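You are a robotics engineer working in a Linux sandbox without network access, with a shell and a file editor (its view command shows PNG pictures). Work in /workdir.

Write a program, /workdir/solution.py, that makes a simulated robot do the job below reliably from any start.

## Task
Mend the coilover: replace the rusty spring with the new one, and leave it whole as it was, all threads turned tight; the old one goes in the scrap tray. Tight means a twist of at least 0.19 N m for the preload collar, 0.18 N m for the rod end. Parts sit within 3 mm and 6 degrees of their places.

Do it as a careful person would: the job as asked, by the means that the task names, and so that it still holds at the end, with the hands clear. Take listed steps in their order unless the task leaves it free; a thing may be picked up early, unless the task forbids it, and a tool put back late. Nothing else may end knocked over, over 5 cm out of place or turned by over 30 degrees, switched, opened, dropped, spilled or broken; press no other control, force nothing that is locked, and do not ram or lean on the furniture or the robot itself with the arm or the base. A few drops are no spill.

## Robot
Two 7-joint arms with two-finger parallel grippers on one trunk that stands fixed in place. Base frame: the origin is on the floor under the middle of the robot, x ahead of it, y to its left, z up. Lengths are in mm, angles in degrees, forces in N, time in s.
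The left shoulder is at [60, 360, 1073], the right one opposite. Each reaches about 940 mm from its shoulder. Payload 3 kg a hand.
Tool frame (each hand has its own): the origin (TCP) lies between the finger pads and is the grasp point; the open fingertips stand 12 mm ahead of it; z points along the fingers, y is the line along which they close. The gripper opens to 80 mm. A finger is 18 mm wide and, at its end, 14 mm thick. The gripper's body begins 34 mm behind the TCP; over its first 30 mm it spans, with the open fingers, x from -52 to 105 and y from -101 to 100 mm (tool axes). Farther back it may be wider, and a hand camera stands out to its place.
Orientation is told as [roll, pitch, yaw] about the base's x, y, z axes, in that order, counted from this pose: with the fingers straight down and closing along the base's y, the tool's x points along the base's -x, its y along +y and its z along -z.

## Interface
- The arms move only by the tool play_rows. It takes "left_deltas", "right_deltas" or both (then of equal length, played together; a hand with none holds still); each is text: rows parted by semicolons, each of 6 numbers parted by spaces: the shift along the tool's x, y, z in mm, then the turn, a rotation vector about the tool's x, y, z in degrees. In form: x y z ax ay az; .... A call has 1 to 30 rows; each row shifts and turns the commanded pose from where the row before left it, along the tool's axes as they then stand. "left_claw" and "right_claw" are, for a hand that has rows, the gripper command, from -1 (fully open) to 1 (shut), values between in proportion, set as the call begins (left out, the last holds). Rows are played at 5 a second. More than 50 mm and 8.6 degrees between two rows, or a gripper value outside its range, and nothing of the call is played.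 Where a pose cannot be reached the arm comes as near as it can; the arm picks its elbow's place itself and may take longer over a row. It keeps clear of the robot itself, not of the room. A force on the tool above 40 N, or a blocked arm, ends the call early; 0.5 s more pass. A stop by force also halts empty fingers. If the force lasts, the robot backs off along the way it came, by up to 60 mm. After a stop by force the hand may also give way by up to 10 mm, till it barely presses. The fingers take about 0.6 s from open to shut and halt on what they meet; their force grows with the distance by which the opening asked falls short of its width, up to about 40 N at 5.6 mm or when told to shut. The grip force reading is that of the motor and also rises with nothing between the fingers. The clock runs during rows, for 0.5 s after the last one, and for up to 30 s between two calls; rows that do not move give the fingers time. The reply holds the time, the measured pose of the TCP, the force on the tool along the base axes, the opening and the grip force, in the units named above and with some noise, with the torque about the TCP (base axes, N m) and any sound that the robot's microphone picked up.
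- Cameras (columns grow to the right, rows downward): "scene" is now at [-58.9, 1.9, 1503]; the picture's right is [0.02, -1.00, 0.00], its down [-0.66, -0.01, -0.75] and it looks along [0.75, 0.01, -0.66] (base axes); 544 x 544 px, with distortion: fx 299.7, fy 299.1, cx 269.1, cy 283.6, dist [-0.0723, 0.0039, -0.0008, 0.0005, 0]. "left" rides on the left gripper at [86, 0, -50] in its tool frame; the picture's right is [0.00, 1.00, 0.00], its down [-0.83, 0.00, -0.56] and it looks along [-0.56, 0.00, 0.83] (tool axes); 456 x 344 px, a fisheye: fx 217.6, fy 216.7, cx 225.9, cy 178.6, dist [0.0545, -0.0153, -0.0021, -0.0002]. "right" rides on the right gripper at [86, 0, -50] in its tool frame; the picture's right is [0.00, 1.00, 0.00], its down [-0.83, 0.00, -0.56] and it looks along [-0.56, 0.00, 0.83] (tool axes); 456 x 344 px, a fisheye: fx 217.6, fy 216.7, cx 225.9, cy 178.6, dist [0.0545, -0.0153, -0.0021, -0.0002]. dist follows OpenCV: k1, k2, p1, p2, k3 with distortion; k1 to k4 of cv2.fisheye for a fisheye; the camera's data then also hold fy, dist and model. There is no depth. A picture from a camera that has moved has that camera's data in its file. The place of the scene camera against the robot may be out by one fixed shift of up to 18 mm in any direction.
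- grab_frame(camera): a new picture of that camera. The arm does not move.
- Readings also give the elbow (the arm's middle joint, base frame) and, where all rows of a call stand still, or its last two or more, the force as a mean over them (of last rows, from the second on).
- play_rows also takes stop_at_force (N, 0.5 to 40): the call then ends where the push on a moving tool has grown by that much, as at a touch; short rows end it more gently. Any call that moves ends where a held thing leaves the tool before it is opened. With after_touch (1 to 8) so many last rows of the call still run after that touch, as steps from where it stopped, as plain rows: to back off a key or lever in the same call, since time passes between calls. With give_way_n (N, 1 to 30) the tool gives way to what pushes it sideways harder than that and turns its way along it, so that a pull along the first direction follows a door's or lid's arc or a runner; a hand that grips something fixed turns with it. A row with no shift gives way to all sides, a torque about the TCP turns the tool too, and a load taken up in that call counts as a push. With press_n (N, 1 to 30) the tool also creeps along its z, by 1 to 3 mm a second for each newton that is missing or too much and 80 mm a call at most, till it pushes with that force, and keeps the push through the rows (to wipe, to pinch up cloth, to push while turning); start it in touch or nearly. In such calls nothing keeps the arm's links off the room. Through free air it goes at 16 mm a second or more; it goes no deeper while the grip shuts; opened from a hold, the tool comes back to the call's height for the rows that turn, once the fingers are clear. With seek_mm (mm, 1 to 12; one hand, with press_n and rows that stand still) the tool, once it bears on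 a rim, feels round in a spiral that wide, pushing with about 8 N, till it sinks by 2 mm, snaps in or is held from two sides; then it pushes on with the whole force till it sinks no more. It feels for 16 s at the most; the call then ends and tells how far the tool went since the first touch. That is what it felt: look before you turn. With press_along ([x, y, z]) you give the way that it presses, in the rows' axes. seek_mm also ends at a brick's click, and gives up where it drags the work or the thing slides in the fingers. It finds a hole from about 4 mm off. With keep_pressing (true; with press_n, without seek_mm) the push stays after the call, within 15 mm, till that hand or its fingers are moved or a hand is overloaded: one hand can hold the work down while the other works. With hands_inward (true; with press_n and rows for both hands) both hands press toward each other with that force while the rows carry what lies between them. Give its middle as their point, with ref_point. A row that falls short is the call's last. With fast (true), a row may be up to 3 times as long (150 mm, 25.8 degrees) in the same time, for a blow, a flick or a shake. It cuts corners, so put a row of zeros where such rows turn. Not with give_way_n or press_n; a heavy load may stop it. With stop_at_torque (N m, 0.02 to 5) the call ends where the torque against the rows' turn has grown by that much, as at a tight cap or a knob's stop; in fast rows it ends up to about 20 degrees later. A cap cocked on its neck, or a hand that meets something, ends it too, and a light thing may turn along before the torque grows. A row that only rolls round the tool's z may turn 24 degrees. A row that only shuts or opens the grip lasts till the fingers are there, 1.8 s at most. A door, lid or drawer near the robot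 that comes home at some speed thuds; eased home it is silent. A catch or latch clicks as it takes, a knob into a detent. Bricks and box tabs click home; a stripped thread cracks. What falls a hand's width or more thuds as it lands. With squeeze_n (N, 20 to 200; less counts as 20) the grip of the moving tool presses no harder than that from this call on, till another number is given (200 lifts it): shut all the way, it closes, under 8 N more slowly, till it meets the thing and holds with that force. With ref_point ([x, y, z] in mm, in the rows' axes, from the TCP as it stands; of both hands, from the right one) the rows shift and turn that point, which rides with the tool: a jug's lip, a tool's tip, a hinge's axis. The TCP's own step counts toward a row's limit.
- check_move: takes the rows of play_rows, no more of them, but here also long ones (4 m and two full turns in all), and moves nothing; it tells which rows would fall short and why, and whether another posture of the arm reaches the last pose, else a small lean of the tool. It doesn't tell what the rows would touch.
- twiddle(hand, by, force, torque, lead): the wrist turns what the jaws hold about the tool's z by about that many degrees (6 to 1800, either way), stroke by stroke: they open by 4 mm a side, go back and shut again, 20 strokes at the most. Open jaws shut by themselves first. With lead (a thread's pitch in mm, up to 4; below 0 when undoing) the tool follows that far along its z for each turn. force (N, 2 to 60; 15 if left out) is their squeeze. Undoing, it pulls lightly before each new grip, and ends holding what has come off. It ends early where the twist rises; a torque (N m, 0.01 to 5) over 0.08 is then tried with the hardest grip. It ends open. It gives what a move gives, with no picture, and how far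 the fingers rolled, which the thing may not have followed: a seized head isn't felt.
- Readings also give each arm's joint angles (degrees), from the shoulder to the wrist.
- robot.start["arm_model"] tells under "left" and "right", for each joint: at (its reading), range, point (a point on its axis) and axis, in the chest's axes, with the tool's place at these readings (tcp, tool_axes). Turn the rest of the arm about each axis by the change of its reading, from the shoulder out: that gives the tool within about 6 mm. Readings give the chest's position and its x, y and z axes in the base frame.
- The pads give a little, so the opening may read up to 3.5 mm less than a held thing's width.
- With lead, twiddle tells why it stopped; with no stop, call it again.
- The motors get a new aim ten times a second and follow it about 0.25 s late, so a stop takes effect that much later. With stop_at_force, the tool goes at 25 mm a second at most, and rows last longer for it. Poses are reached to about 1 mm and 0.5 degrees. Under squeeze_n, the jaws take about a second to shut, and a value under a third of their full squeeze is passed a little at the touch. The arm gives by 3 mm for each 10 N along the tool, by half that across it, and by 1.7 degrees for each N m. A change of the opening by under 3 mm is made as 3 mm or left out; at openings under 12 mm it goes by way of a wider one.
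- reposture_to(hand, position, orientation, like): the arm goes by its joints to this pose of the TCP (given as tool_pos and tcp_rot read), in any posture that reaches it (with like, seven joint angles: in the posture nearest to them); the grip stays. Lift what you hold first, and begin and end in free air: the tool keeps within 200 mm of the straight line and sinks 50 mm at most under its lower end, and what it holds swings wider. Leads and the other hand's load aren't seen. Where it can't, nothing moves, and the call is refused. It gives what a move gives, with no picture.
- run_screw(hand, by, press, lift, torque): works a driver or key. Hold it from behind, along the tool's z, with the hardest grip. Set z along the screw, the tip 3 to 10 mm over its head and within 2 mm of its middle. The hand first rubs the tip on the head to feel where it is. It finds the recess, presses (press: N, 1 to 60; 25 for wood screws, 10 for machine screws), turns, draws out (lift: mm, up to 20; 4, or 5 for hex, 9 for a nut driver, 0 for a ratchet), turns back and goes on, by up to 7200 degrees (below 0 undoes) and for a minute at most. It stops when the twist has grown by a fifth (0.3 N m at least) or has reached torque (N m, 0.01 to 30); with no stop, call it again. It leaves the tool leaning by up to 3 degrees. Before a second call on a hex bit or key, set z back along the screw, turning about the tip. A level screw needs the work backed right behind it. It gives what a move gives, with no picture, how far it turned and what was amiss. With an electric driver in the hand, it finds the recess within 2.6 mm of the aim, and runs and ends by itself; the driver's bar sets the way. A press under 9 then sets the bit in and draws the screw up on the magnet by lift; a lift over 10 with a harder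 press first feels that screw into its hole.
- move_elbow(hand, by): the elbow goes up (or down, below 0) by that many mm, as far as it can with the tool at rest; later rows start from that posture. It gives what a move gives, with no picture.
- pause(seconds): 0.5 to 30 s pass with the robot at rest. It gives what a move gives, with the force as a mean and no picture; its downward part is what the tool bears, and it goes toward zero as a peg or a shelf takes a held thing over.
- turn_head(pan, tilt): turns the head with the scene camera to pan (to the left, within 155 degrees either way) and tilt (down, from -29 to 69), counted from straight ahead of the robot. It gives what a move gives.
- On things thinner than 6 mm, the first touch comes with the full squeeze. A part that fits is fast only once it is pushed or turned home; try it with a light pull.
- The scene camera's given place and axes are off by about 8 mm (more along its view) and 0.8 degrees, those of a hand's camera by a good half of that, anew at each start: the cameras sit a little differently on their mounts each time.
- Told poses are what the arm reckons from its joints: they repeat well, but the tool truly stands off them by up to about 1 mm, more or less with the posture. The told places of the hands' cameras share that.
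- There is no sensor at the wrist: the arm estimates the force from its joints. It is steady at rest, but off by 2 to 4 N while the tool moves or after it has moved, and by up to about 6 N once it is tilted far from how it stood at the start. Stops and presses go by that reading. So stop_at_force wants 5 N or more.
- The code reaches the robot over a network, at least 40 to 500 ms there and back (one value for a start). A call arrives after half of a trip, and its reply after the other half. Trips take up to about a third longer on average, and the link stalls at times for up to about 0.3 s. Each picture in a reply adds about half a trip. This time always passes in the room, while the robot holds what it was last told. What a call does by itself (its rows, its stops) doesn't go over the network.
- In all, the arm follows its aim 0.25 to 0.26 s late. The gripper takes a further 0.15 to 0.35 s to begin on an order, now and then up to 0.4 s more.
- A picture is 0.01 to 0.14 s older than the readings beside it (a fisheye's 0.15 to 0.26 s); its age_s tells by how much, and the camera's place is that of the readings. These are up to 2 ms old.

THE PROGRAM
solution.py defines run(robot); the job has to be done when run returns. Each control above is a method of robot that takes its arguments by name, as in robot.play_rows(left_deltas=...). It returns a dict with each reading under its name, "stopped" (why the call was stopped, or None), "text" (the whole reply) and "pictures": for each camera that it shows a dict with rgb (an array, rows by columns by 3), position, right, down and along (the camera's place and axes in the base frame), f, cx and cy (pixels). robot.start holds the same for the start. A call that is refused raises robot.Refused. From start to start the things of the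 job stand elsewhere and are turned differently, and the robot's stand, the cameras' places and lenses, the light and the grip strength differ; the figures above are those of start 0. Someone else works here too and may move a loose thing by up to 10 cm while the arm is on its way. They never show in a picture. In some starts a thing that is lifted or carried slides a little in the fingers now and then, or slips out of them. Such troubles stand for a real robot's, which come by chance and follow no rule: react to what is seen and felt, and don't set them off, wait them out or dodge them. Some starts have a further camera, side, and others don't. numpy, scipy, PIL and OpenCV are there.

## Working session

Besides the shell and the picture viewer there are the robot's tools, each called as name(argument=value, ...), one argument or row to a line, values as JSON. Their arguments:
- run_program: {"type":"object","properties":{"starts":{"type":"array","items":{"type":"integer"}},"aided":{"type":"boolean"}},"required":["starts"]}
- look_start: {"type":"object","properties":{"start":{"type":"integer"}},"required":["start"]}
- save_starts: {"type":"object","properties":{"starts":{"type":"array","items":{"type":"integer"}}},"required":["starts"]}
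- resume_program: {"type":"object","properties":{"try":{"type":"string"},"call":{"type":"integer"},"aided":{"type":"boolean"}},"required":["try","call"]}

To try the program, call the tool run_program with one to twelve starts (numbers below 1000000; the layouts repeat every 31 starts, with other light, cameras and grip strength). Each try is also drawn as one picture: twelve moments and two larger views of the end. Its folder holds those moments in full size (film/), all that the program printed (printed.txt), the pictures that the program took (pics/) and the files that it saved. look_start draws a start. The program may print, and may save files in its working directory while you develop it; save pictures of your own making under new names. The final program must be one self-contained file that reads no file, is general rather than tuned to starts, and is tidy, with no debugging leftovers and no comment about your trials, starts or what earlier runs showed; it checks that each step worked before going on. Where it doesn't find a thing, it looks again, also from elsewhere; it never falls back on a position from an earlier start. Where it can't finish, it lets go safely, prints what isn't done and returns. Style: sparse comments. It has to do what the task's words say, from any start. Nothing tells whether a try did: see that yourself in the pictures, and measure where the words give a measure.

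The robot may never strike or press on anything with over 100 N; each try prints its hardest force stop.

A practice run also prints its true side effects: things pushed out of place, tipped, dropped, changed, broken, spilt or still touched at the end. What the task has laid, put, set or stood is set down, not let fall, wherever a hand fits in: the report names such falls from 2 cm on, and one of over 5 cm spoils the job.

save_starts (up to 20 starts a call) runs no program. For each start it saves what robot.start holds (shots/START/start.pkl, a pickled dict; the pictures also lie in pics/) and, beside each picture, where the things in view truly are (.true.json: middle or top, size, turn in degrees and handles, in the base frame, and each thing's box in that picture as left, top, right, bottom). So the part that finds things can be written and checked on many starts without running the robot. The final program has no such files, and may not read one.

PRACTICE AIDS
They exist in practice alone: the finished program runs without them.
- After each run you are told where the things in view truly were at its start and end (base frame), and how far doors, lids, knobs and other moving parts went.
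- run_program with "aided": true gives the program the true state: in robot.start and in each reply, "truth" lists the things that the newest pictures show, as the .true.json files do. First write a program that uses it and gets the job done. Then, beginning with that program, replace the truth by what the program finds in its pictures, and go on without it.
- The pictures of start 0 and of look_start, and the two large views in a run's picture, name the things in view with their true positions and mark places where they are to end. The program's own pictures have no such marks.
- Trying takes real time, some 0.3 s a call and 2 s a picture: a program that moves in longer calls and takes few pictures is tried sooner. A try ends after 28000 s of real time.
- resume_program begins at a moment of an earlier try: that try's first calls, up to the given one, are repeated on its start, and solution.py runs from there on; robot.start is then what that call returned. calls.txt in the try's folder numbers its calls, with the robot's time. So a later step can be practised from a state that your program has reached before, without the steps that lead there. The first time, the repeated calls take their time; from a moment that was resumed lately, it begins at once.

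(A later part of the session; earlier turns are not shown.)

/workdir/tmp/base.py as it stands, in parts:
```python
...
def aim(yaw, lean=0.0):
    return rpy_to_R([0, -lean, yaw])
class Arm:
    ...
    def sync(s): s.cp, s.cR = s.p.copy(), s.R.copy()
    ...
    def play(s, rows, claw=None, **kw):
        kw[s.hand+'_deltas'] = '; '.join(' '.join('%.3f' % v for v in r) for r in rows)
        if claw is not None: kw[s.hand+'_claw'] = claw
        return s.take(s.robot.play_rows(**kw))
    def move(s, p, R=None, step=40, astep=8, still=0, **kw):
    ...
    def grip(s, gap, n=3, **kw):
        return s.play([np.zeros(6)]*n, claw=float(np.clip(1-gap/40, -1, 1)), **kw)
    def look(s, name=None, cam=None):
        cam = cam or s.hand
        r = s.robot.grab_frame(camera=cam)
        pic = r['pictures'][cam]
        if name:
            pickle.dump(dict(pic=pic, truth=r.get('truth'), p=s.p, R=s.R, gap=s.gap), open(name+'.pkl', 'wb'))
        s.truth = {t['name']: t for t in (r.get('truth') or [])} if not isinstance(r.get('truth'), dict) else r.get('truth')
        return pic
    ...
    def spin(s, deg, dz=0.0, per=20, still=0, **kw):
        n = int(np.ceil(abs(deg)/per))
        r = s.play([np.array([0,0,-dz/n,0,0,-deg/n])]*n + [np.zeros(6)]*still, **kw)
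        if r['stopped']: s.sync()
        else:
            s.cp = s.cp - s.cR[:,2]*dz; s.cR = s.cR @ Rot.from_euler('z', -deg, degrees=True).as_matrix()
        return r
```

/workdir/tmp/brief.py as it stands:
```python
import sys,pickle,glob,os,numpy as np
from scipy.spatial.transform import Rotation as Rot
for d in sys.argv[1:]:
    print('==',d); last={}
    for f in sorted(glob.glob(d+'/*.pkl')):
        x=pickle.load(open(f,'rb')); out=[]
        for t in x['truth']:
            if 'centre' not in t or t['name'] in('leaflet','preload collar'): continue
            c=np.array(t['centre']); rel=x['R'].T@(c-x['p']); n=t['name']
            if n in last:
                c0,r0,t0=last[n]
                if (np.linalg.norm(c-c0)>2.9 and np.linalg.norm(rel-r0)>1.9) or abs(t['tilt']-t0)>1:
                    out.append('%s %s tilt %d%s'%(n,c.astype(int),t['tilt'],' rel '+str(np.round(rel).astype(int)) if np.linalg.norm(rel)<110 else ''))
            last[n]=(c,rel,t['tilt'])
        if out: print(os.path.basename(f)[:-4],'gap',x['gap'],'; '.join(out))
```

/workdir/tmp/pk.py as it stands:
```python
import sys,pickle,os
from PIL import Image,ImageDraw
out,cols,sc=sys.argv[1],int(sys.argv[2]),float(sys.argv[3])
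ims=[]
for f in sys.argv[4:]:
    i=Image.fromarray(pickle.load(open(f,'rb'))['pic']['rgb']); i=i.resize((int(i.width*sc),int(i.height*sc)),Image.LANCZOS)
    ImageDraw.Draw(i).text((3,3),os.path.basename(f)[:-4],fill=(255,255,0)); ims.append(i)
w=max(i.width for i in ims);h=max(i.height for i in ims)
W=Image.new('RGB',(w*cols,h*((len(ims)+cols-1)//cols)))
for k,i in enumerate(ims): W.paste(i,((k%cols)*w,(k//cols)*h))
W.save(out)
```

```bash
cd /workdir && for s in 1 4 10 11 13 2 6; do echo == $s; grep -E "^(at rusty|grip rusty|rusty up)|held_rusty (rusty|spring guide|damper)" runs/009_start$s/printed.txt | head -7 | cut -c1-190; done; echo; grep -E "^(grip|turn|off) |held_end" runs/009_start11/printed.txt | head -9 | cut -c1-200;  grep -E "new" runs/009_start10/printed.txt | head -9 | cut -c1-250;  grep -E "pre_new|over new|at new|pre_seat2|grip seat|held_seat top" runs/009_start6/printed.txt | tail -9 | cut -c1-200; python3 tmp/pk.py tmp/a.png 4 1 runs/009_start1/24_* runs/009_start10/24_* runs/009_start11/24_* runs/009_start4/24_* runs/009_start11/09_* runs/009_start11/11_* runs/009_start11/14_* runs/009_start1/28_*
```

```text
== 1
at rusty t 161.9 p [ 808.5 -130.1  916.5] rpy [0.0, -34.8, 17.1] F [0.37, 0.27, 1.29] T [ 0.1  -0.1   0.22] gap 79.9 0.1 stop None
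grip rusty t 164.1 p [ 808.5 -130.   916.5] rpy [-0.1, -34.8, 17.1] F [0.44, 0.58, 1.34] T [ 0.07 -0.1   0.2 ] gap 52.2 37.8 stop None
    TRUE held_rusty rusty spring ([808.0, -130.0, 872.0], -87.0, 0, [818.0, 927.0], 'rel', array([ -0.5,   0. , -44.5]))
rusty up t 168.9 p [ 809.2 -130.3 1069. ] rpy [-0.1, -34.8, 17.1] F [-0.73, 0.04, -2.67] T [ 0.11 -0.13  0.19] gap 52.2 38.1 stop None
    TRUE held_rusty rusty spring ([809.0, -130.0, 1025.0], -87.0, 0, [970.0, 1080.0], 'rel', array([ -0.2,   0.3, -44. ]))
    TRUE held_rusty damper ([808.0, -130.0, 850.0], -87.0, 0, [752.0, 948.0], 'rel', array([  -1.2,    0.3, -219. ]))
    TRUE held_rusty spring guide ([809.0, -130.0, 975.0], -86.0, 1, [968.0, 982.0], 'rel', array([ -0.2,   0.3, -94. ]))
== 4
at rusty t 139.2 p [ 808.3 -130.7  916.4] rpy [0.0, -34.9, 17.1] F [-0.51, 1.34, 1.2] T [-0.08  0.09 -0.01] gap 80.1 0.1 stop None
grip rusty t 140.8 p [ 808.3 -130.6  916.4] rpy [-0.1, -34.9, 17.2] F [-0.59, 1.45, 1.1] T [-0.11  0.08  0.  ] gap 52.2 40.8 stop None
    TRUE held_rusty rusty spring ([808.0, -130.0, 872.0], -88.0, 0, [818.0, 927.0], 'rel', array([ -0.3,   0.6, -44.4]))
rusty up t 142.8 p [ 808.4 -130.7  982. ] rpy [0.0, -35.0, 17.1] F [0.  0.8 0.3] T [-0.04  0.18 -0.15] gap 42.3 0.0 stop stopped in row 7 (right hand): the held thing left the tool; the comm
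    TRUE held_rusty rusty spring ([809.0, -130.0, 872.0], -82.0, 0, [818.0, 927.0], 'rel', array([   0.6,    0.7, -110. ]))
    TRUE held_rusty damper ([808.0, -130.0, 850.0], -87.0, 0, [752.0, 948.0], 'rel', array([  -0.4,    0.7, -132. ]))
    TRUE held_rusty spring guide ([809.0, -130.0, 822.0], -82.0, 0, [816.0, 829.0], 'rel', array([   0.6,    0.7, -160. ]))
== 10
at rusty t 140.6 p [ 807.9 -131.   916.4] rpy [0.0, -34.9, 17.1] F [-1.1, 0.39, -0.43] T [ 0.17 -0.01 -0.01] gap 79.8 0.1 stop None
grip rusty t 142.4 p [ 807.8 -130.8  916.6] rpy [-0.1, -35.0, 17.1] F [-1.26, 0.59, -0.24] T [ 0.1  -0.04 -0.01] gap 52.2 36.4 stop None
    TRUE held_rusty rusty spring ([808.0, -131.0, 872.0], -87.0, 0, [818.0, 927.0], 'rel', array([  0.2,  -0.2, -44.6]))
rusty up t 146.7 p [ 808.5 -131.2 1069.1] rpy [-0.1, -34.9, 17.1] F [0.36, 0.48, -4.13] T [ 0.    0.13 -0.06] gap 52.4 35.9 stop None
    TRUE held_rusty rusty spring ([809.0, -131.0, 1025.0], -87.0, 0, [970.0, 1080.0], 'rel', array([  0.5,   0.2, -44.1]))
    TRUE held_rusty damper ([808.0, -130.0, 850.0], -88.0, 0, [752.0, 948.0], 'rel', array([  -0.5,    1.2, -219.1]))
    TRUE held_rusty spring guide ([807.0, -129.0, 880.0], -55.0, 18, [864.0, 896.0], 'rel', array([  -1.5,    2.2, -189.1]))
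== 11
at rusty t 140.4 p [ 808.4 -130.3  916.4] rpy [0.0, -34.9, 16.9] F [0.87, -0.2, 0.21] T [0.05 0.06 0.  ] gap 79.7 0.1 stop None
grip rusty t 142.2 p [ 808.4 -129.8  916.4] rpy [-0.1, -34.9, 17.0] F [1.13, -1.07, 0.49] T [-0.01  0.06  0.05] gap 52.7 38.2 stop None
    TRUE held_rusty rusty spring ([808.0, -130.0, 872.0], -90.0, 0, [818.0, 927.0], 'rel', array([ -0.4,  -0.2, -44.4]))
rusty up t 146.5 p [ 808.2 -130.  1069.1] rpy [0.1, -34.9, 16.9] F [0.85, 0.4, -2.28] T [-0.13  0.06  0.05] gap 52.7 38.2 stop None
    TRUE held_rusty rusty spring ([808.0, -130.0, 1025.0], -90.0, 0, [970.0, 1079.0], 'rel', array([ -0.2,   0. , -44.1]))
    TRUE held_rusty damper ([808.0, -130.0, 850.0], -90.0, 0, [752.0, 948.0], 'rel', array([-2.000e-01,  0.000e+00, -2.191e+02]))
    TRUE held_rusty spring guide ([808.0, -130.0, 975.0], -89.0, 0, [968.0, 981.0], 'rel', array([ -0.2,   0. , -94.1]))
== 13
at rusty t 144.8 p [ 806.8 -128.9  916.9] rpy [0.1, -34.8, 17.1] F [1.6, -0.31, 1.04] T [ 0.01  0.32 -0.17] gap 80.0 0.0 stop None
grip rusty t 146.6 p [ 807.  -129.1  917. ] rpy [0.2, -34.8, 17.1] F [1.62, -0.63, 1.04] T [ 0.16  0.24 -0.15] gap 52.4 33.0 stop None
    TRUE held_rusty rusty spring ([808.0, -130.0, 872.0], -87.0, 0, [818.0, 927.0], 'rel', array([  1. ,  -0.9, -45. ]))
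rusty up t 150.9 p [ 808.2 -129.6 1069.2] rpy [0.2, -34.8, 17.1] F [2.06, -0.6, -4.44] T [ 0.08  0.16 -0.09] gap 52.4 32.6 stop None
    TRUE held_rusty rusty spring ([809.0, -130.0, 1025.0], -87.0, 0, [970.0, 1079.0], 'rel', array([  0.8,  -0.4, -44.2]))
    TRUE held_rusty damper ([808.0, -130.0, 850.0], -87.0, 0, [752.0, 948.0], 'rel', array([-2.000e-01, -4.000e-01, -2.192e+02]))
    TRUE held_rusty spring guide ([807.0, -130.0, 822.0], -86.0, 0, [816.0, 829.0], 'rel', array([  -1.2,   -0.4, -247.2]))
== 2
at rusty t 148.0 p [ 808.7 -130.4  916.5] rpy [0.3, -34.7, 16.7] F [0.27, -0.38, 1.1] T [-0.02  0.04  0.02] gap 79.9 0.0 stop None
grip rusty t 150.0 p [ 808.7 -130.2  916.5] rpy [0.1, -34.7, 16.8] F [0.14, -0.29, 1.27] T [-0.06  0.05  0.01] gap 52.4 32.5 stop None
    TRUE held_rusty rusty spring ([808.0, -130.0, 872.0], -87.0, 0, [818.0, 927.0], 'rel', array([ -0.7,   0.2, -44.5]))
rusty up t 154.5 p [ 810.  -130.  1068.7] rpy [0.2, -34.7, 16.7] F [0.1, -1.05, -3.5] T [-0.03  0.14  0.02] gap 52.5 32.9 stop None
    TRUE held_rusty rusty spring ([809.0, -130.0, 1025.0], -87.0, 0, [970.0, 1079.0], 'rel', array([ -1. ,   0. , -43.7]))
    TRUE held_rusty damper ([808.0, -130.0, 850.0], -87.0, 0, [752.0, 948.0], 'rel', array([  -2. ,    0. , -218.7]))
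    TRUE held_rusty spring guide ([807.0, -130.0, 822.0], -85.0, 0, [816.0, 829.0], 'rel', array([  -3. ,    0. , -246.7]))
== 6
at rusty t 164.5 p [ 807.9 -181.5  917.8] rpy [0.1, -35.4, 13.1] F [1.37, 0.41, -1.35] T [-0.02  0.12 -0.18] gap 79.8 0.0 stop None
grip rusty t 166.5 p [ 807.9 -181.2  918. ] rpy [0.1, -35.4, 13.1] F [1.89, 0.8, -1.41] T [-0.05  0.12 -0.17] gap 52.2 41.0 stop None
    TRUE held_rusty rusty spring ([808.0, -181.0, 873.0], -88.0, 1, [818.0, 927.0], 'rel', array([  0.1,   0.2, -45. ]))
rusty up t 171.7 p [ 807.5 -181.7 1070.7] rpy [0.1, -35.3, 13.1] F [0.54, 0.55, -1.73] T [-0.04  0.08 -0.45] gap 52.4 40.9 stop None
    TRUE held_rusty rusty spring ([808.0, -181.0, 1025.0], -88.0, 1, [970.0, 1080.0], 'rel', array([  0.5,   0.7, -45.7]))
    TRUE held_rusty damper ([808.0, -180.0, 850.0], -87.0, 0, [752.0, 948.0], 'rel', array([   0.5,    1.7, -220.7]))
    TRUE held_rusty spring guide ([808.0, -180.0, 823.0], -86.0, 0, [816.0, 829.0], 'rel', array([   0.5,    1.7, -247.7]))

grip t 16.9 p [ 808.3 -130.3  969.1] rpy [0.1, -0.2, -90.0] F [-0.83, -0.53, 0.96] T [-0.04 -0.04 -0.09] gap 11.1 37.8 stop None
    TRUE held_end rod end ([809.0, -130.0, 960.0], -90.0, 0, [939.0, 982.0], 'rel', array([ 0.7,  0.3, -9.1]))
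turn t 20.0 p [ 807.9 -130.   969.8] rpy [0.0, 0.2, 89.8] F [-0.6 -2.2  1.9] T [-0.03  0.25  0.07] gap 11.1 37.7 stop None
turn t 45.5 p [ 808.5 -130.4  972.6] rpy [0.2, 0.4, 89.9] F [-0.7 -2.5  1.3] T [0.07 0.2  0.04] gap 11.1 38.1 stop None
turn t 71.3 p [ 808.2 -130.8  976.4] rpy [0.0, 0.1, 90.1] F [-0.6 -2.7  2.1] T [-0.11  0.23 -0.13] gap 11.1 38.6 stop None
turn t 97.3 p [ 809.  -130.6  978.8] rpy [0.0, 0.3, 90.3] F [ 0.2 -1.7  1.3] T [-0.02  0.14  0.11] gap 11.1 38.6 stop None
off t 99.1 p [ 808.8 -130.3  999.8] rpy [0.0, 0.2, 90.0] F [-0.2, -0.88, -0.48] T [ 0.11 -0.12  0.02] gap 10.0 38.3 stop None
    TRUE held_end rod end ([809.0, -130.0, 970.0], 90.0, 0, [948.0, 991.0], 'rel', array([  0.2,   0.3, -29.8]))
    TRUE held_end damper ([808.0, -130.0, 850.0], -89.0, 0, [752.0, 948.0], 'rel', array([  -0.8,    0.3, -149.8]))
    TRUE pre_new spring ([827.0, -311.0, 793.0], -68.0, 0, [739.0, 848.0], 'rel', array([  41.2,    2.8, -217.2]))
over new t 166.0 p [ 826.  -311.2  889.5] rpy [-0.1, -29.9, 3.8] F [0.12, -0.26, -1.14] T [-0.05  0.2  -0.03] gap 80.0 0.1 stop None
    TRUE pre_new spring ([827.0, -311.0, 793.0], -68.0, 0, [739.0, 848.0], 'rel', array([  1. ,   0.2, -96.5]))
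at new t 169.0 p [ 826.  -311.4  837.8] rpy [-0.1, -29.9, 3.8] F [-0.39, 0.24, -1.52] T [ 0.02  0.15 -0.05] gap 80.0 0.1 stop None
grip new t 170.7 p [ 825.9 -311.1  837.9] rpy [-0.1, -29.9, 3.9] F [-0.53, 0.55, -1.46] T [ 0.07  0.1  -0.08] gap 53.0 36.0 stop None
    TRUE held_new spring ([827.0, -311.0, 794.0], -68.0, 0, [739.0, 848.0], 'rel', array([  1.1,   0.1, -43.9]))
    TRUE held_new spring ([827.0, -312.0, 836.0], -68.0, 0, [781.0, 890.0], 'rel', array([  0.7,   0. , -44. ]))
new over t 176.6 p [ 807.7 -130.1 1074.9] rpy [0.1, -30.2, 17.1] F [-0.85, 0.42, -1.54] T [ 0.05  0.   -0.05] gap 0.0 27.9 stop None
    TRUE held_new spring ([862.0, -396.0, 767.0], -141.0, 90, [737.0, 797.0], 'rel', array([  54.3, -265.9, -307.9]))
    TRUE pre_new spring ([922.0, -318.0, 793.0], 36.0, 0, [739.0, 848.0], 'rel', array([  39.6,    2.4, -217.2]))
over new t 195.1 p [ 922.6 -318.   890.3] rpy [0.0, -30.0, 2.9] F [2.46, -0.52, -0.85] T [ 0.16  0.11 -0.25] gap 80.0 0.1 stop None
    TRUE pre_new spring ([984.0, -393.0, 794.0], 50.0, 0, [739.0, 848.0], 'rel', array([ 61.4, -75. , -96.3]))
at new t 199.2 p [ 982.9 -393.2  876.7] rpy [-0.2, -55.1, -1.8] F [0.7 0.6 0.1] T [ 0.17  0.15 -0.41] gap 80.0 0.1 stop None
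    TRUE pre_seat2 top spring seat ([619.0, -479.0, 749.0], -87.0, 0, [740.0, 759.0], 'rel', array([ -0.2,  -1.1, -64.8]))
grip seat t 236.5 p [ 619.6 -477.6  764.6] rpy [0.4, 0.1, 0.1] F [3.24, -0.8, -0.08] T [ 0.08  0.47 -0.01] gap 26.9 41.2 stop None
    TRUE held_seat top spring seat ([619.0, -478.0, 750.0], -87.0, 0, [740.0, 759.0], 'rel', array([ -0.6,  -0.4, -14.6]))
    TRUE held_seat top spring seat ([614.0, -429.0, 749.0], -83.0, 0, [740.0, 759.0], 'rel', array([-193.4, -249.8, -231. ]))
    TRUE held_seat top spring seat ([614.0, -429.0, 749.0], -83.0, 0, [740.0, 759.0], 'rel', array([-194.3, -250. , -211.1]))
```

View /workdir/tmp/a.png

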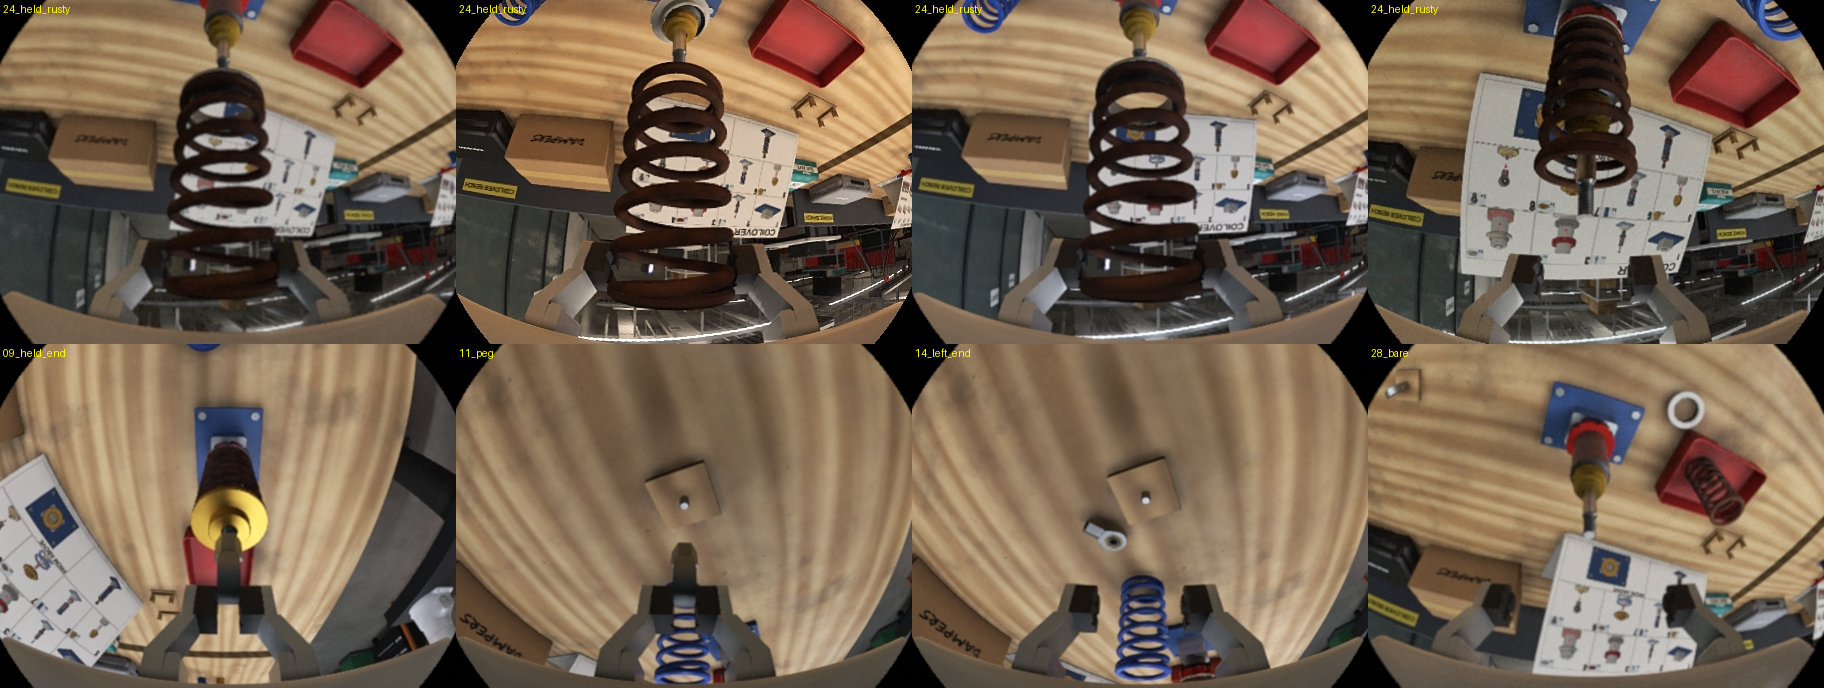

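```bash
cd /workdir
grep -n -E " (16[0-9]|17[0-1])\.[0-9] s" runs/009_start1/calls.txt; grep -E "grip seat" runs/009_start1/printed.txt | cut -c1-60; grep -E " (22[6-9]|23[0-9])\.[0-9] s" runs/009_start1/calls.txt;  grep -E " (14[0-7])\.[0-9] s" runs/009_start11/calls.txt
cat tmp/base.py > solution.py; cat >> solution.py <<'E'
Z = np.array([0,0,1.]); O = np.zeros(6)
def run(robot):
    a = Arm(robot, 'right')
    p0, R0 = a.p.copy(), a.R.copy()
    def t(tag):
        a.look(tag); T=a.truth
        print(tag, a.F, *['%s %s %s %s |'%(n[:9],T[n]['centre'],T[n]['yaw'],T[n]['tilt']) for n in ('rusty spring','spring guide','damper') if n in T])
    a.move(p0+5*Z, step=1, still=2); t('up5')
    a.move(p0+18*Z, step=2, still=2); t('up18')
    u = np.cross(R0[:,1], Z); v = R0[:,1]
    for k,d in enumerate((v*2, -v*2, u*2, -u*2, v*4, -v*4)):
        a.move(p0+18*Z+d, step=2, still=1); t('side%d'%k)
    a.move(p0+18*Z, step=2)
    for k,ang in enumerate((8,-8)):
        a.move(p0+18*Z, Rot.from_euler('z',ang,degrees=True).as_matrix()@R0, still=1); t('tw%d'%k)
E
```

```text
76:76 161.9 s play_rows
77:77 164.1 s play_rows
78:78 164.4 s grab_frame
79:79 168.9 s play_rows
80:80 169.3 s grab_frame
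81:81 171.7 s play_rows
grip seat t 134.6 p [ 808.4 -129.9  944. ] rpy [0.1, -0.2, -
grip seat t 232.3 p [ 619.4 -479.4  763.4] rpy [0.4, 0.1, -0
115 228.1 s play_rows
116 228.5 s grab_frame
117 230.8 s play_rows
118 232.3 s play_rows
119 232.6 s grab_frame
120 234.4 s play_rows
121 237.5 s play_rows
122 238.9 s play_rows
123 239.3 s grab_frame
76 140.4 s play_rows
77 142.2 s play_rows
78 142.3 s grab_frame
79 146.5 s play_rows
80 146.6 s grab_frame
```

resume_program(
  try="runs/009_start1",
  call=78,
  aided=true,
)

```text
start 1: the program ran to its end; ended at 188 s after 21 calls; force stops 0; side effects: co rusty is still touched; picture: runs/010_start1/film.png
truly, at the start (base frame, mm): damper middle [808.0, -130.0, 850.0], turned -90.0 degrees; spring guide middle [808.0, -130.0, 822.0], turned -89.0 degrees; bump stop middle [808.0, -130.0, 893.0], turned -90.0 degrees; spring middle [676.0, -203.0, 793.0], turned -172.0 degrees; top spring seat middle [808.0, -130.0, 929.0], turned -90.0 degrees; preload collar middle [808.0, -130.0, 810.0], turned -90.0 degrees; rod end middle [808.0, -130.0, 960.0], turned -90.0 degrees; rusty spring middle [808.0, -130.0, 872.0], turned -90.0 degrees; scrap top [822.0, 85.0, 744.0], turned -90.0 degrees
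truly, at the end (base frame, mm): damper middle [808.0, -130.0, 850.0], turned -87.0 degrees; spring guide middle [808.0, -130.0, 823.0], turned -89.0 degrees; bump stop middle [808.0, -130.0, 894.0], turned -87.0 degrees; spring middle [676.0, -203.0, 793.0], turned -172.0 degrees; top spring seat middle [619.0, -480.0, 749.0], turned -87.0 degrees; preload collar middle [808.0, -130.0, 810.0], turned -87.0 degrees; rod end middle [793.0, -421.0, 769.0], turned 118.0 degrees; rusty spring middle [809.0, -130.0, 890.0], turned -95.0 degrees; scrap top [822.0, 85.0, 744.0], turned -90.0 degrees; scrap tray middle [822.0, 85.0, 760.0], turned -90.0 degrees; peg board middle [794.0, -421.0, 749.0], turned -90.0 degrees; leaflet middle [1153.0, 80.0, 873.0], turned -98.0 degrees; damper rest middle [958.0, 243.0, 756.0], turned -90.0 degrees
up5 [-0.2  0.5 -3. ] rusty spr [808.0, -130.0, 876.0] -87.0 0 | spring gu [808.0, -130.0, 827.0] -86.0 0 | damper [808.0, -130.0, 850.0] -87.0 0 |
up18 [-0.9  0.4 -3.1] rusty spr [809.0, -130.0, 890.0] -87.0 0 | spring gu [809.0, -130.0, 840.0] -86.0 2 | damper [808.0, -130.0, 850.0] -87.0 0 |
side0 [ 0.2 -1.1 -1.3] rusty spr [809.0, -129.0, 890.0] -87.0 0 | spring gu [808.0, -129.0, 840.0] -86.0 0 | damper [808.0, -130.0, 850.0] -87.0 0 |
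side1 [-0.7  2.  -1.9] rusty spr [809.0, -132.0, 891.0] -87.0 0 | spring gu [808.0, -130.0, 823.0] -89.0 0 | damper [808.0, -130.0, 850.0] -87.0 0 |
side2 [-0.1  0.2 -2.9] rusty spr [810.0, -129.0, 890.0] -87.0 0 | spring gu [808.0, -130.0, 823.0] -89.0 0 | damper [808.0, -130.0, 850.0] -87.0 0 |
side3 [-0.3 -0.1 -3.2] rusty spr [806.0, -131.0, 890.0] -87.0 0 | spring gu [808.0, -130.0, 823.0] -89.0 0 | damper [808.0, -130.0, 850.0] -87.0 0 |
side4 [-1.  -0.9 -2.9] rusty spr [808.0, -127.0, 890.0] -87.0 0 | spring gu [808.0, -130.0, 823.0] -89.0 1 | damper [808.0, -129.0, 850.0] -87.0 1 |
side5 [-0.1  2.6 -2.7] rusty spr [810.0, -133.0, 890.0] -87.0 0 | spring gu [808.0, -131.0, 823.0] -89.0 1 | damper [808.0, -131.0, 850.0] -87.0 1 |
tw0 [-0.6 -1.1 -1.5] rusty spr [809.0, -130.0, 890.0] -79.0 0 | spring gu [808.0, -130.0, 823.0] -89.0 0 | damper [808.0, -130.0, 850.0] -87.0 0 |
tw1 [-0.7 -0.2 -2.5] rusty spr [809.0, -130.0, 890.0] -95.0 0 | spring gu [808.0, -130.0, 823.0] -89.0 0 | damper [808.0, -130.0, 850.0] -87.0 0 |
```

```bash
cd /workdir && python3 - <<'E'
import pickle
from PIL import Image
W=Image.new('RGB',(4*480,480))
for k,f in enumerate(['runs/009_start1/23_held_rusty','runs/010_start1/up18','runs/010_start1/side0','runs/010_start1/side2']):
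    W.paste(Image.fromarray(pickle.load(open(f+'.pkl','rb'))['pic']['rgb']).crop((160,0,280,120)).resize((480,480),Image.BICUBIC).rotate(180),(k*480,0))
W.save('tmp/a.png')
E
cat tmp/base.py > solution.py; cat >> solution.py <<'E'
Z = np.array([0,0,1.]); O = np.zeros(6)
def run(robot):
    a = Arm(robot, 'right')
    p0, R0 = a.p.copy(), a.R.copy()
    def t(tag):
        a.look(tag); T=a.truth
        print(tag, a.r['time'], a.p, a.gap, a.r['right_finger_force'], a.r['stopped'], *['%s %s %s %s |'%(n[:9],T[n]['centre'],T[n]['yaw'],T[n]['tilt']) for n in ('top spring seat',) if n in T])
    for h in (15,30,60,100,150,230):
        a.move(p0+h*Z, step=6); t('up%d'%h)
        if a.gap<25: print(a.r['text'][-300:]); break
E
```

```text
(no output)
```

View /workdir/tmp/a.png

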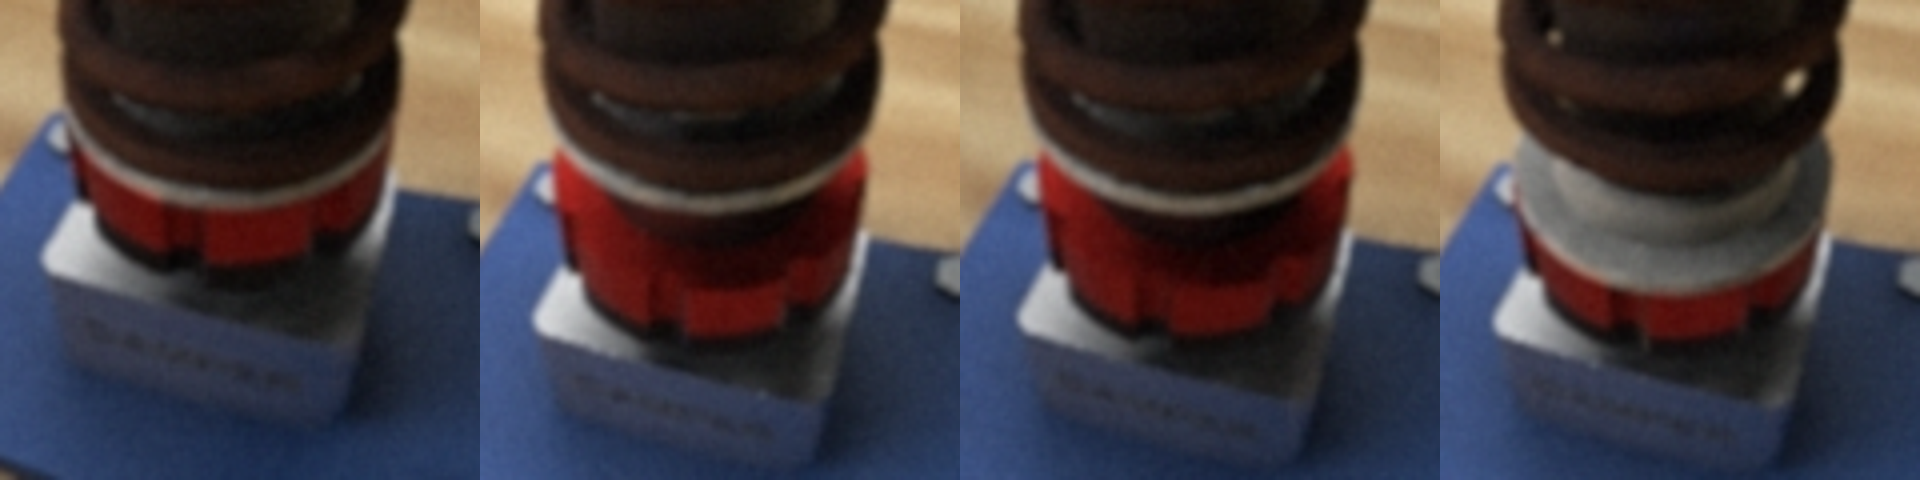

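resume_program(
  try="runs/009_start1",
  call=119,
  aided=true,
)

```text
start 1: the program ran to its end; ended at 234 s after 2 calls; force stops 0; side effects: none; picture: runs/011_start1/film.png
truly, at the start (base frame, mm): damper middle [808.0, -130.0, 850.0], turned -90.0 degrees; spring guide middle [808.0, -130.0, 822.0], turned -89.0 degrees; bump stop middle [808.0, -130.0, 893.0], turned -90.0 degrees; spring middle [676.0, -203.0, 793.0], turned -172.0 degrees; top spring seat middle [808.0, -130.0, 929.0], turned -90.0 degrees; preload collar middle [808.0, -130.0, 810.0], turned -90.0 degrees; rod end middle [808.0, -130.0, 960.0], turned -90.0 degrees; rusty spring middle [808.0, -130.0, 872.0], turned -90.0 degrees; scrap top [822.0, 85.0, 744.0], turned -90.0 degrees
truly, at the end (base frame, mm): damper middle [808.0, -130.0, 850.0], turned -87.0 degrees; spring guide middle [740.0, -16.0, 746.0], turned 161.0 degrees; spring middle [809.0, -129.0, 869.0], turned -172.0 degrees; top spring seat middle [619.0, -480.0, 749.0], turned -87.0 degrees; preload collar middle [808.0, -130.0, 810.0], turned -87.0 degrees; rod end middle [793.0, -421.0, 769.0], turned 118.0 degrees; rusty spring middle [818.0, 61.0, 797.0], turned -75.0 degrees; scrap top [822.0, 85.0, 744.0], turned -90.0 degrees; peg board middle [794.0, -421.0, 749.0], turned -90.0 degrees
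up15 233.6 [ 620.3 -479.7  798.6] 0.0 29.7 None top sprin [619.0, -480.0, 749.0] -87.0 0 |
right_joint angles: [-9.3, 30.2, -2.6, 121.4, 3.6, 28.5, -15.0]
right_elbow: [287.0, -401.0, 1303.9]
right joints allow a turn about the tool's z of: [170.0, -230.0]
chest position: [0.1, 0.1, 1073.1]
chest axes: [[1.0, 0.0, -0.0001], [0.0, 1.0, 0.0], [0.0001, 0.0, 1.0]]
head pan, tilt: [-0.2, 42.3]
```

```bash
cd /workdir && cat tmp/base.py > solution.py; cat >> solution.py <<'E'
Z = np.array([0,0,1.]); O = np.zeros(6)
def run(robot):
    a = Arm(robot, 'right')
    def t(tag):
        a.look(tag); T=a.truth; n='top spring seat'
        print(tag, a.r['time'], a.p[2], a.gap, a.r['right_finger_force'], a.r['stopped'], n in T and (T[n]['centre'],T[n]['tilt']))
        return T.get(n)
    for k,(step,z) in enumerate(((40,763.4),(10,763.4),(40,765),(40,766.5))):
        a.grip(50,n=1); a.sync(); a.move([a.p[0],a.p[1],830]); s=t('find')
        if s['tilt']>5: break
        p0=np.array(s['centre'][:2]+[z]); a.move(p0+30*Z, aim(0,0)); a.move(p0, step=10, still=2); a.grip(0,n=1); t('grip')
        a.move(p0+230*Z, step=step); t('up%d'%k)
        if a.gap>25: a.move(p0+10*Z); a.move(p0-5*Z, step=2, stop_at_force=6)
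    a.grip(50,n=1); a.sync(); a.move(a.p+40*Z); a.move([600,-350,775], aim(0,0))
    for g in (0,27,54,80):
        a.grip(g,n=1); a.move([600,-350,760],still=2); a.move([600,-350,745], step=1.5, stop_at_force=6); print('tip touch', g, a.p[2]); a.move([600,-350,762])
E
```

```text
(no output)
```

resume_program(
  try="runs/009_start1",
  call=119,
  aided=true,
)

```text
start 1: the program ran to its end; ended at 322 s after 61 calls; force stops 0; side effects: none; picture: runs/012_start1/film.png
truly, at the start (base frame, mm): damper middle [808.0, -130.0, 850.0], turned -90.0 degrees; spring guide middle [808.0, -130.0, 822.0], turned -89.0 degrees; bump stop middle [808.0, -130.0, 893.0], turned -90.0 degrees; spring middle [676.0, -203.0, 793.0], turned -172.0 degrees; top spring seat middle [808.0, -130.0, 929.0], turned -90.0 degrees; preload collar middle [808.0, -130.0, 810.0], turned -90.0 degrees; rod end middle [808.0, -130.0, 960.0], turned -90.0 degrees; rusty spring middle [808.0, -130.0, 872.0], turned -90.0 degrees; scrap top [822.0, 85.0, 744.0], turned -90.0 degrees
truly, at the end (base frame, mm): damper middle [808.0, -130.0, 850.0], turned -87.0 degrees; spring guide middle [740.0, -16.0, 746.0], turned 161.0 degrees; bump stop middle [808.0, -131.0, 894.0], turned -87.0 degrees; spring middle [809.0, -129.0, 869.0], turned -172.0 degrees; top spring seat middle [641.0, -446.0, 749.0], turned -57.0 degrees; preload collar middle [808.0, -130.0, 810.0], turned -87.0 degrees; rod end middle [793.0, -421.0, 769.0], turned 118.0 degrees; rusty spring middle [818.0, 61.0, 797.0], turned -75.0 degrees; scrap top [822.0, 85.0, 744.0], turned -90.0 degrees; peg board middle [794.0, -421.0, 749.0], turned -90.0 degrees
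find 234.8 829.6 50.4 0.1 None ([619.0, -480.0, 749.0], 0)
grip 239.6 763.0 27.0 38.4 None ([619.0, -480.0, 750.0], 0)
up0 242.1 993.4 27.0 38.4 None ([620.0, -479.0, 980.0], 0)
find 250.0 829.5 50.0 0.0 None ([620.0, -480.0, 749.0], 0)
grip 254.8 763.4 27.0 37.3 None ([620.0, -480.0, 750.0], 0)
up1 260.7 993.2 27.0 37.9 None ([620.0, -480.0, 980.0], 0)
find 268.4 829.3 50.0 0.1 None ([620.0, -480.0, 749.0], 0)
grip 273.8 765.1 26.6 37.8 None ([620.0, -480.0, 750.0], 0)
up2 275.9 911.8 0.0 27.7 stopped in row 4 (right hand): the held thing left the tool; the commanded pose is now the measured one ([641.0, -445.0, 749.0], 0)
find 279.4 829.4 50.4 0.0 None ([641.0, -445.0, 749.0], 0)
grip 284.8 766.6 26.3 38.1 None ([641.0, -445.0, 750.0], 0)
up3 287.4 996.4 25.9 36.9 None ([640.0, -445.0, 979.0], 0)
tip touch 0 752.6
tip touch 27 752.7
tip touch 54 752.6
tip touch 80 752.5
```

```bash
cd /workdir
cat tmp/base.py > solution.py; cat >> solution.py <<'E'
import sys
Z = np.array([0,0,1.]); O = np.zeros(6); X=np.array([1.,0,0]); Y=np.array([0,1.,0])
def run(robot):
    sys.stdout = open('log.txt','w',buffering=1)
    a = Arm(robot, 'right'); b = Arm(robot, 'left')
    T = {t['name']: t for t in robot.start['truth']}
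    cnt = [0]
    def see(tag, *names, cam=None):
        cnt[0] += 1
        a.look('%02d_%s' % (cnt[0], tag), cam); T.update(a.truth)
        print(tag, 't', a.r['time'], a.p, 'yaw', a.r['right_tcp_rot'][2], 'F', a.F, 'Tz', a.T[2], 'gap', a.gap, (a.r['stopped'] or '')[30:50], *['| %s %s %s %s'%(n[:9],T[n]['centre'],T[n]['yaw'],T[n]['tilt']) for n in names if n in a.truth])
    c = np.array(T['damper']['centre'][:2]+[0.]); y=17
    a.move([560,-130,1050], aim(0,0), still=2)
    b.move([560,50,1100], aim(-90,56), still=2); see('hand', cam='left')
    a.move([560,-160,1050], aim(90,0), still=2); see('hand', cam='left')
    a.grip(12,n=1); see('hand', cam='left')
    b.move([450,350,1150], aim(0,0))
    a.move(c+1005*Z, aim(0,0), claw=0); a.spin(-90); a.move(c+969*Z, step=15, still=2); a.grip(0,n=1)
    def undo():
        for k in range(13):
            if k: a.play([O]*2+[[0,0,0,0,0,22.5]]*8, claw=0)
            a.play([O]*3+[[0,0,-0.45/8,0,0,-22.5]]*8, claw=1)
        a.sync()
    undo()
    a.move(c+1000*Z, aim(90,0), step=5, still=2); see('held_end','rod end','damper')
    peg=np.array([680,-560,0.]); spot=np.array([640,-440.,0])
    a.move(peg+1000*Z); a.move(peg+785*Z, still=2); a.move(peg+760*Z, step=2, stop_at_force=6); see('enddown','rod end')
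    pe=a.p.copy(); a.move(pe); a.grip(40,n=1); a.move(pe+50*Z, step=10, still=2); see('left_end','rod end')
    a.move(pe+50*Z, aim(0,0), still=2); see('left_end','rod end')
    a.move(peg+1000*Z); a.move(c+985*Z, aim(0,0)); a.move(c+944*Z, step=10, still=2); a.grip(0, n=1)
    a.move(c+990*Z, step=6); a.move(spot+990*Z); a.move(spot+775*Z, still=2); a.move(spot+755*Z, step=2, stop_at_force=6)
    ps=a.p.copy(); a.grip(50, n=1); a.move(ps+50*Z, step=15); see('left_seat','top spring seat')
    a.move(spot+1010*Z, claw=-1); a.move(c+990*Z, aim(y,35)); a.move(c+917*Z, step=12, still=3); a.grip(0, n=1)
    a.move(c+929*Z, step=3, still=1); see('up12','rusty spring','spring guide')
    for d in (2*Y,-2*Y,2*X,-2*X,0*X): a.move(c+929*Z+d, step=2)
    see('wiggled','rusty spring','spring guide')
    a.move(c+937*Z, step=3, still=1); see('up20','rusty spring','spring guide')
    if T['spring guide']['centre'][2]>825:
        for d in (3*Y,-3*Y,3*X,-3*X,0*X): a.move(c+937*Z+d, step=2)
    a.move(c+1070*Z, step=10, still=2); see('held_rusty','rusty spring','spring guide')
    tr = np.array(T['scrap']['top'][:2]+[0.])+[-5,-25,0]
    a.move(tr+1070*Z-30*X, aim(29,35)); a.move(tr+860*Z, still=2); a.move(tr+830*Z, step=3, stop_at_force=6)
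    a.grip(80, n=1); a.move(tr+900*Z, step=15); a.move(tr+1030*Z-30*X); a.move(c+1030*Z, aim(y,30))
    sp = np.array(T['spring']['centre'][:2]+[0.]); a.move(sp+1010*Z, aim(8,30)); a.move(sp+890*Z, still=2); see('pre_new','spring')
    sp = np.array(T['spring']['centre'][:2]+[0.]); a.move(sp+890*Z); a.move(sp+838*Z, step=12, still=2); a.grip(0, n=1)
    a.move(sp+900*Z, step=8); a.move(sp+1075*Z); a.move(c+1075*Z, aim(y,30), still=2); a.move(c+950*Z, step=10, stop_at_force=8)
    for d in (5*X,3.5*Y,-2.5*X):
        a.move(c+940*Z+d, step=4, still=1); a.move(c+910*Z+d, step=2, stop_at_force=6); see('spring_off','spring','damper','spring guide')
    a.move([c[0],c[1],a.p[2]]); a.move(c+910*Z, step=2, stop_at_force=6)
    a.grip(80, n=1); a.move(c+990*Z, step=15); see('left_new','spring','damper','spring guide')
    a.move(spot+990*Z, aim(0,0), claw=-0.25); a.move(ps+40*Z); a.move(ps, step=10, still=2); a.grip(0, n=1)
    a.move(ps+60*Z, step=8); a.move(spot+995*Z); a.move(c+995*Z)
    for d in (3*X,-2*X,2*Y,-1.2*Y):
        a.move([a.p[0],a.p[1],980], step=6); a.move(c+980*Z+d, still=2); a.move(c+938*Z+d, step=2.5, stop_at_force=6); see('seat_off','top spring seat','damper','spring')
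    a.move([c[0],c[1],a.p[2]]); a.move(c+938*Z, step=2, stop_at_force=6)
    a.grip(40, n=1); a.move(c+990*Z, step=15, still=2); see('left_seat2','top spring seat','spring','damper')
    a.move(peg+1000*Z, aim(90,0)); a.move(pe+50*Z, still=2); see('pre_end2','rod end')
    a.move(pe, step=12, still=2); a.grip(0, n=1); a.move(pe+60*Z, step=8); a.move(peg+1000*Z); a.move(c+1000*Z)
    for d in (4*X,-3*Y,-2*X,1.5*Y,0*X):
        a.move([a.p[0],a.p[1],986], step=3); a.move(c+986*Z+d, still=2); see('held_end','rod end','damper'); a.move(c+970*Z+d, step=1.5, stop_at_force=6); see('end_off','rod end','damper')
    for cyc in range(3):
        z=a.p[2]; a.move(c+(z-1)*Z, aim(90,0), still=2)
        for k in range(11):
            a.play([O]*3+[[0,0,0.45/8,0,0,22.5]]*8, claw=1)
            if k==0: see('first','rod end')
            a.play([O]*2+[[0,0,-1/8*(k==0),0,0,-22.5]]*8, claw=0)
        a.sync()
        for k in range(4):
            a.grip(0,n=1)
            r=a.spin(-180,dz=-0.5,per=8,stop_at_torque=0.35); see('tight%d'%k,'rod end','damper','top spring seat')
            if r['stopped']: break
            a.grip(40,n=1); a.spin(180,per=23)
        for k in range(8):
            a.spin(-2,per=1); print('   ',a.r['right_tcp_rot'][2],a.T[2],a.gap)
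            if a.gap>11.35: break
        a.grip(40,n=1); see('released','rod end','damper','top spring seat')
        if cyc==2: break
        if a.r['right_tcp_rot'][2]>40: a.spin(-180,per=23)
        a.grip(0,n=1); undo(); a.grip(40,n=1); a.spin(-180,per=23); a.grip(0,n=1); a.spin(90-a.r['right_tcp_rot'][2],per=23)
        a.move(c+988*Z, aim(90,0), step=4, still=2); see('off','rod end','damper'); a.move(c+970*Z, step=1.5, stop_at_force=6); see('on','rod end','damper')
    a.move(c+1005*Z, step=15)
E
```

```text
(no output)
```

run_program(
  starts=[13],
  aided=true,
)

```text
start 13: the program ran to its end; ended at 778 s after 363 calls; force stops 0; side effects: none; picture: runs/013_start13/film.png
truly, at the start (base frame, mm): damper middle [808.0, -130.0, 850.0], turned -90.0 degrees; spring guide middle [808.0, -130.0, 822.0], turned -89.0 degrees; bump stop middle [808.0, -130.0, 893.0], turned -90.0 degrees; spring middle [717.0, -266.0, 793.0], turned -101.0 degrees; top spring seat middle [808.0, -130.0, 929.0], turned -90.0 degrees; preload collar middle [808.0, -130.0, 810.0], turned -90.0 degrees; rod end middle [808.0, -130.0, 960.0], turned -90.0 degrees; rusty spring middle [808.0, -130.0, 872.0], turned -90.0 degrees; scrap top [822.0, 85.0, 744.0], turned -90.0 degrees
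truly, at the end (base frame, mm): damper middle [808.0, -131.0, 850.0], turned -93.0 degrees; spring guide middle [808.0, -131.0, 822.0], turned -93.0 degrees; bump stop middle [808.0, -130.0, 894.0], turned -88.0 degrees; spring middle [809.0, -131.0, 872.0], turned -95.0 degrees; top spring seat middle [808.0, -130.0, 929.0], turned -99.0 degrees; preload collar middle [808.0, -131.0, 810.0], turned -93.0 degrees; rod end middle [808.0, -131.0, 960.0], turned 36.0 degrees; rusty spring middle [816.0, 60.0, 797.0], turned -75.0 degrees; scrap top [822.0, 85.0, 744.0], turned -90.0 degrees; scrap tray middle [822.0, 85.0, 760.0], turned -90.0 degrees; peg board middle [793.0, -420.0, 749.0], turned -90.0 degrees; leaflet middle [1142.0, 69.0, 873.0], turned -85.0 degrees
```

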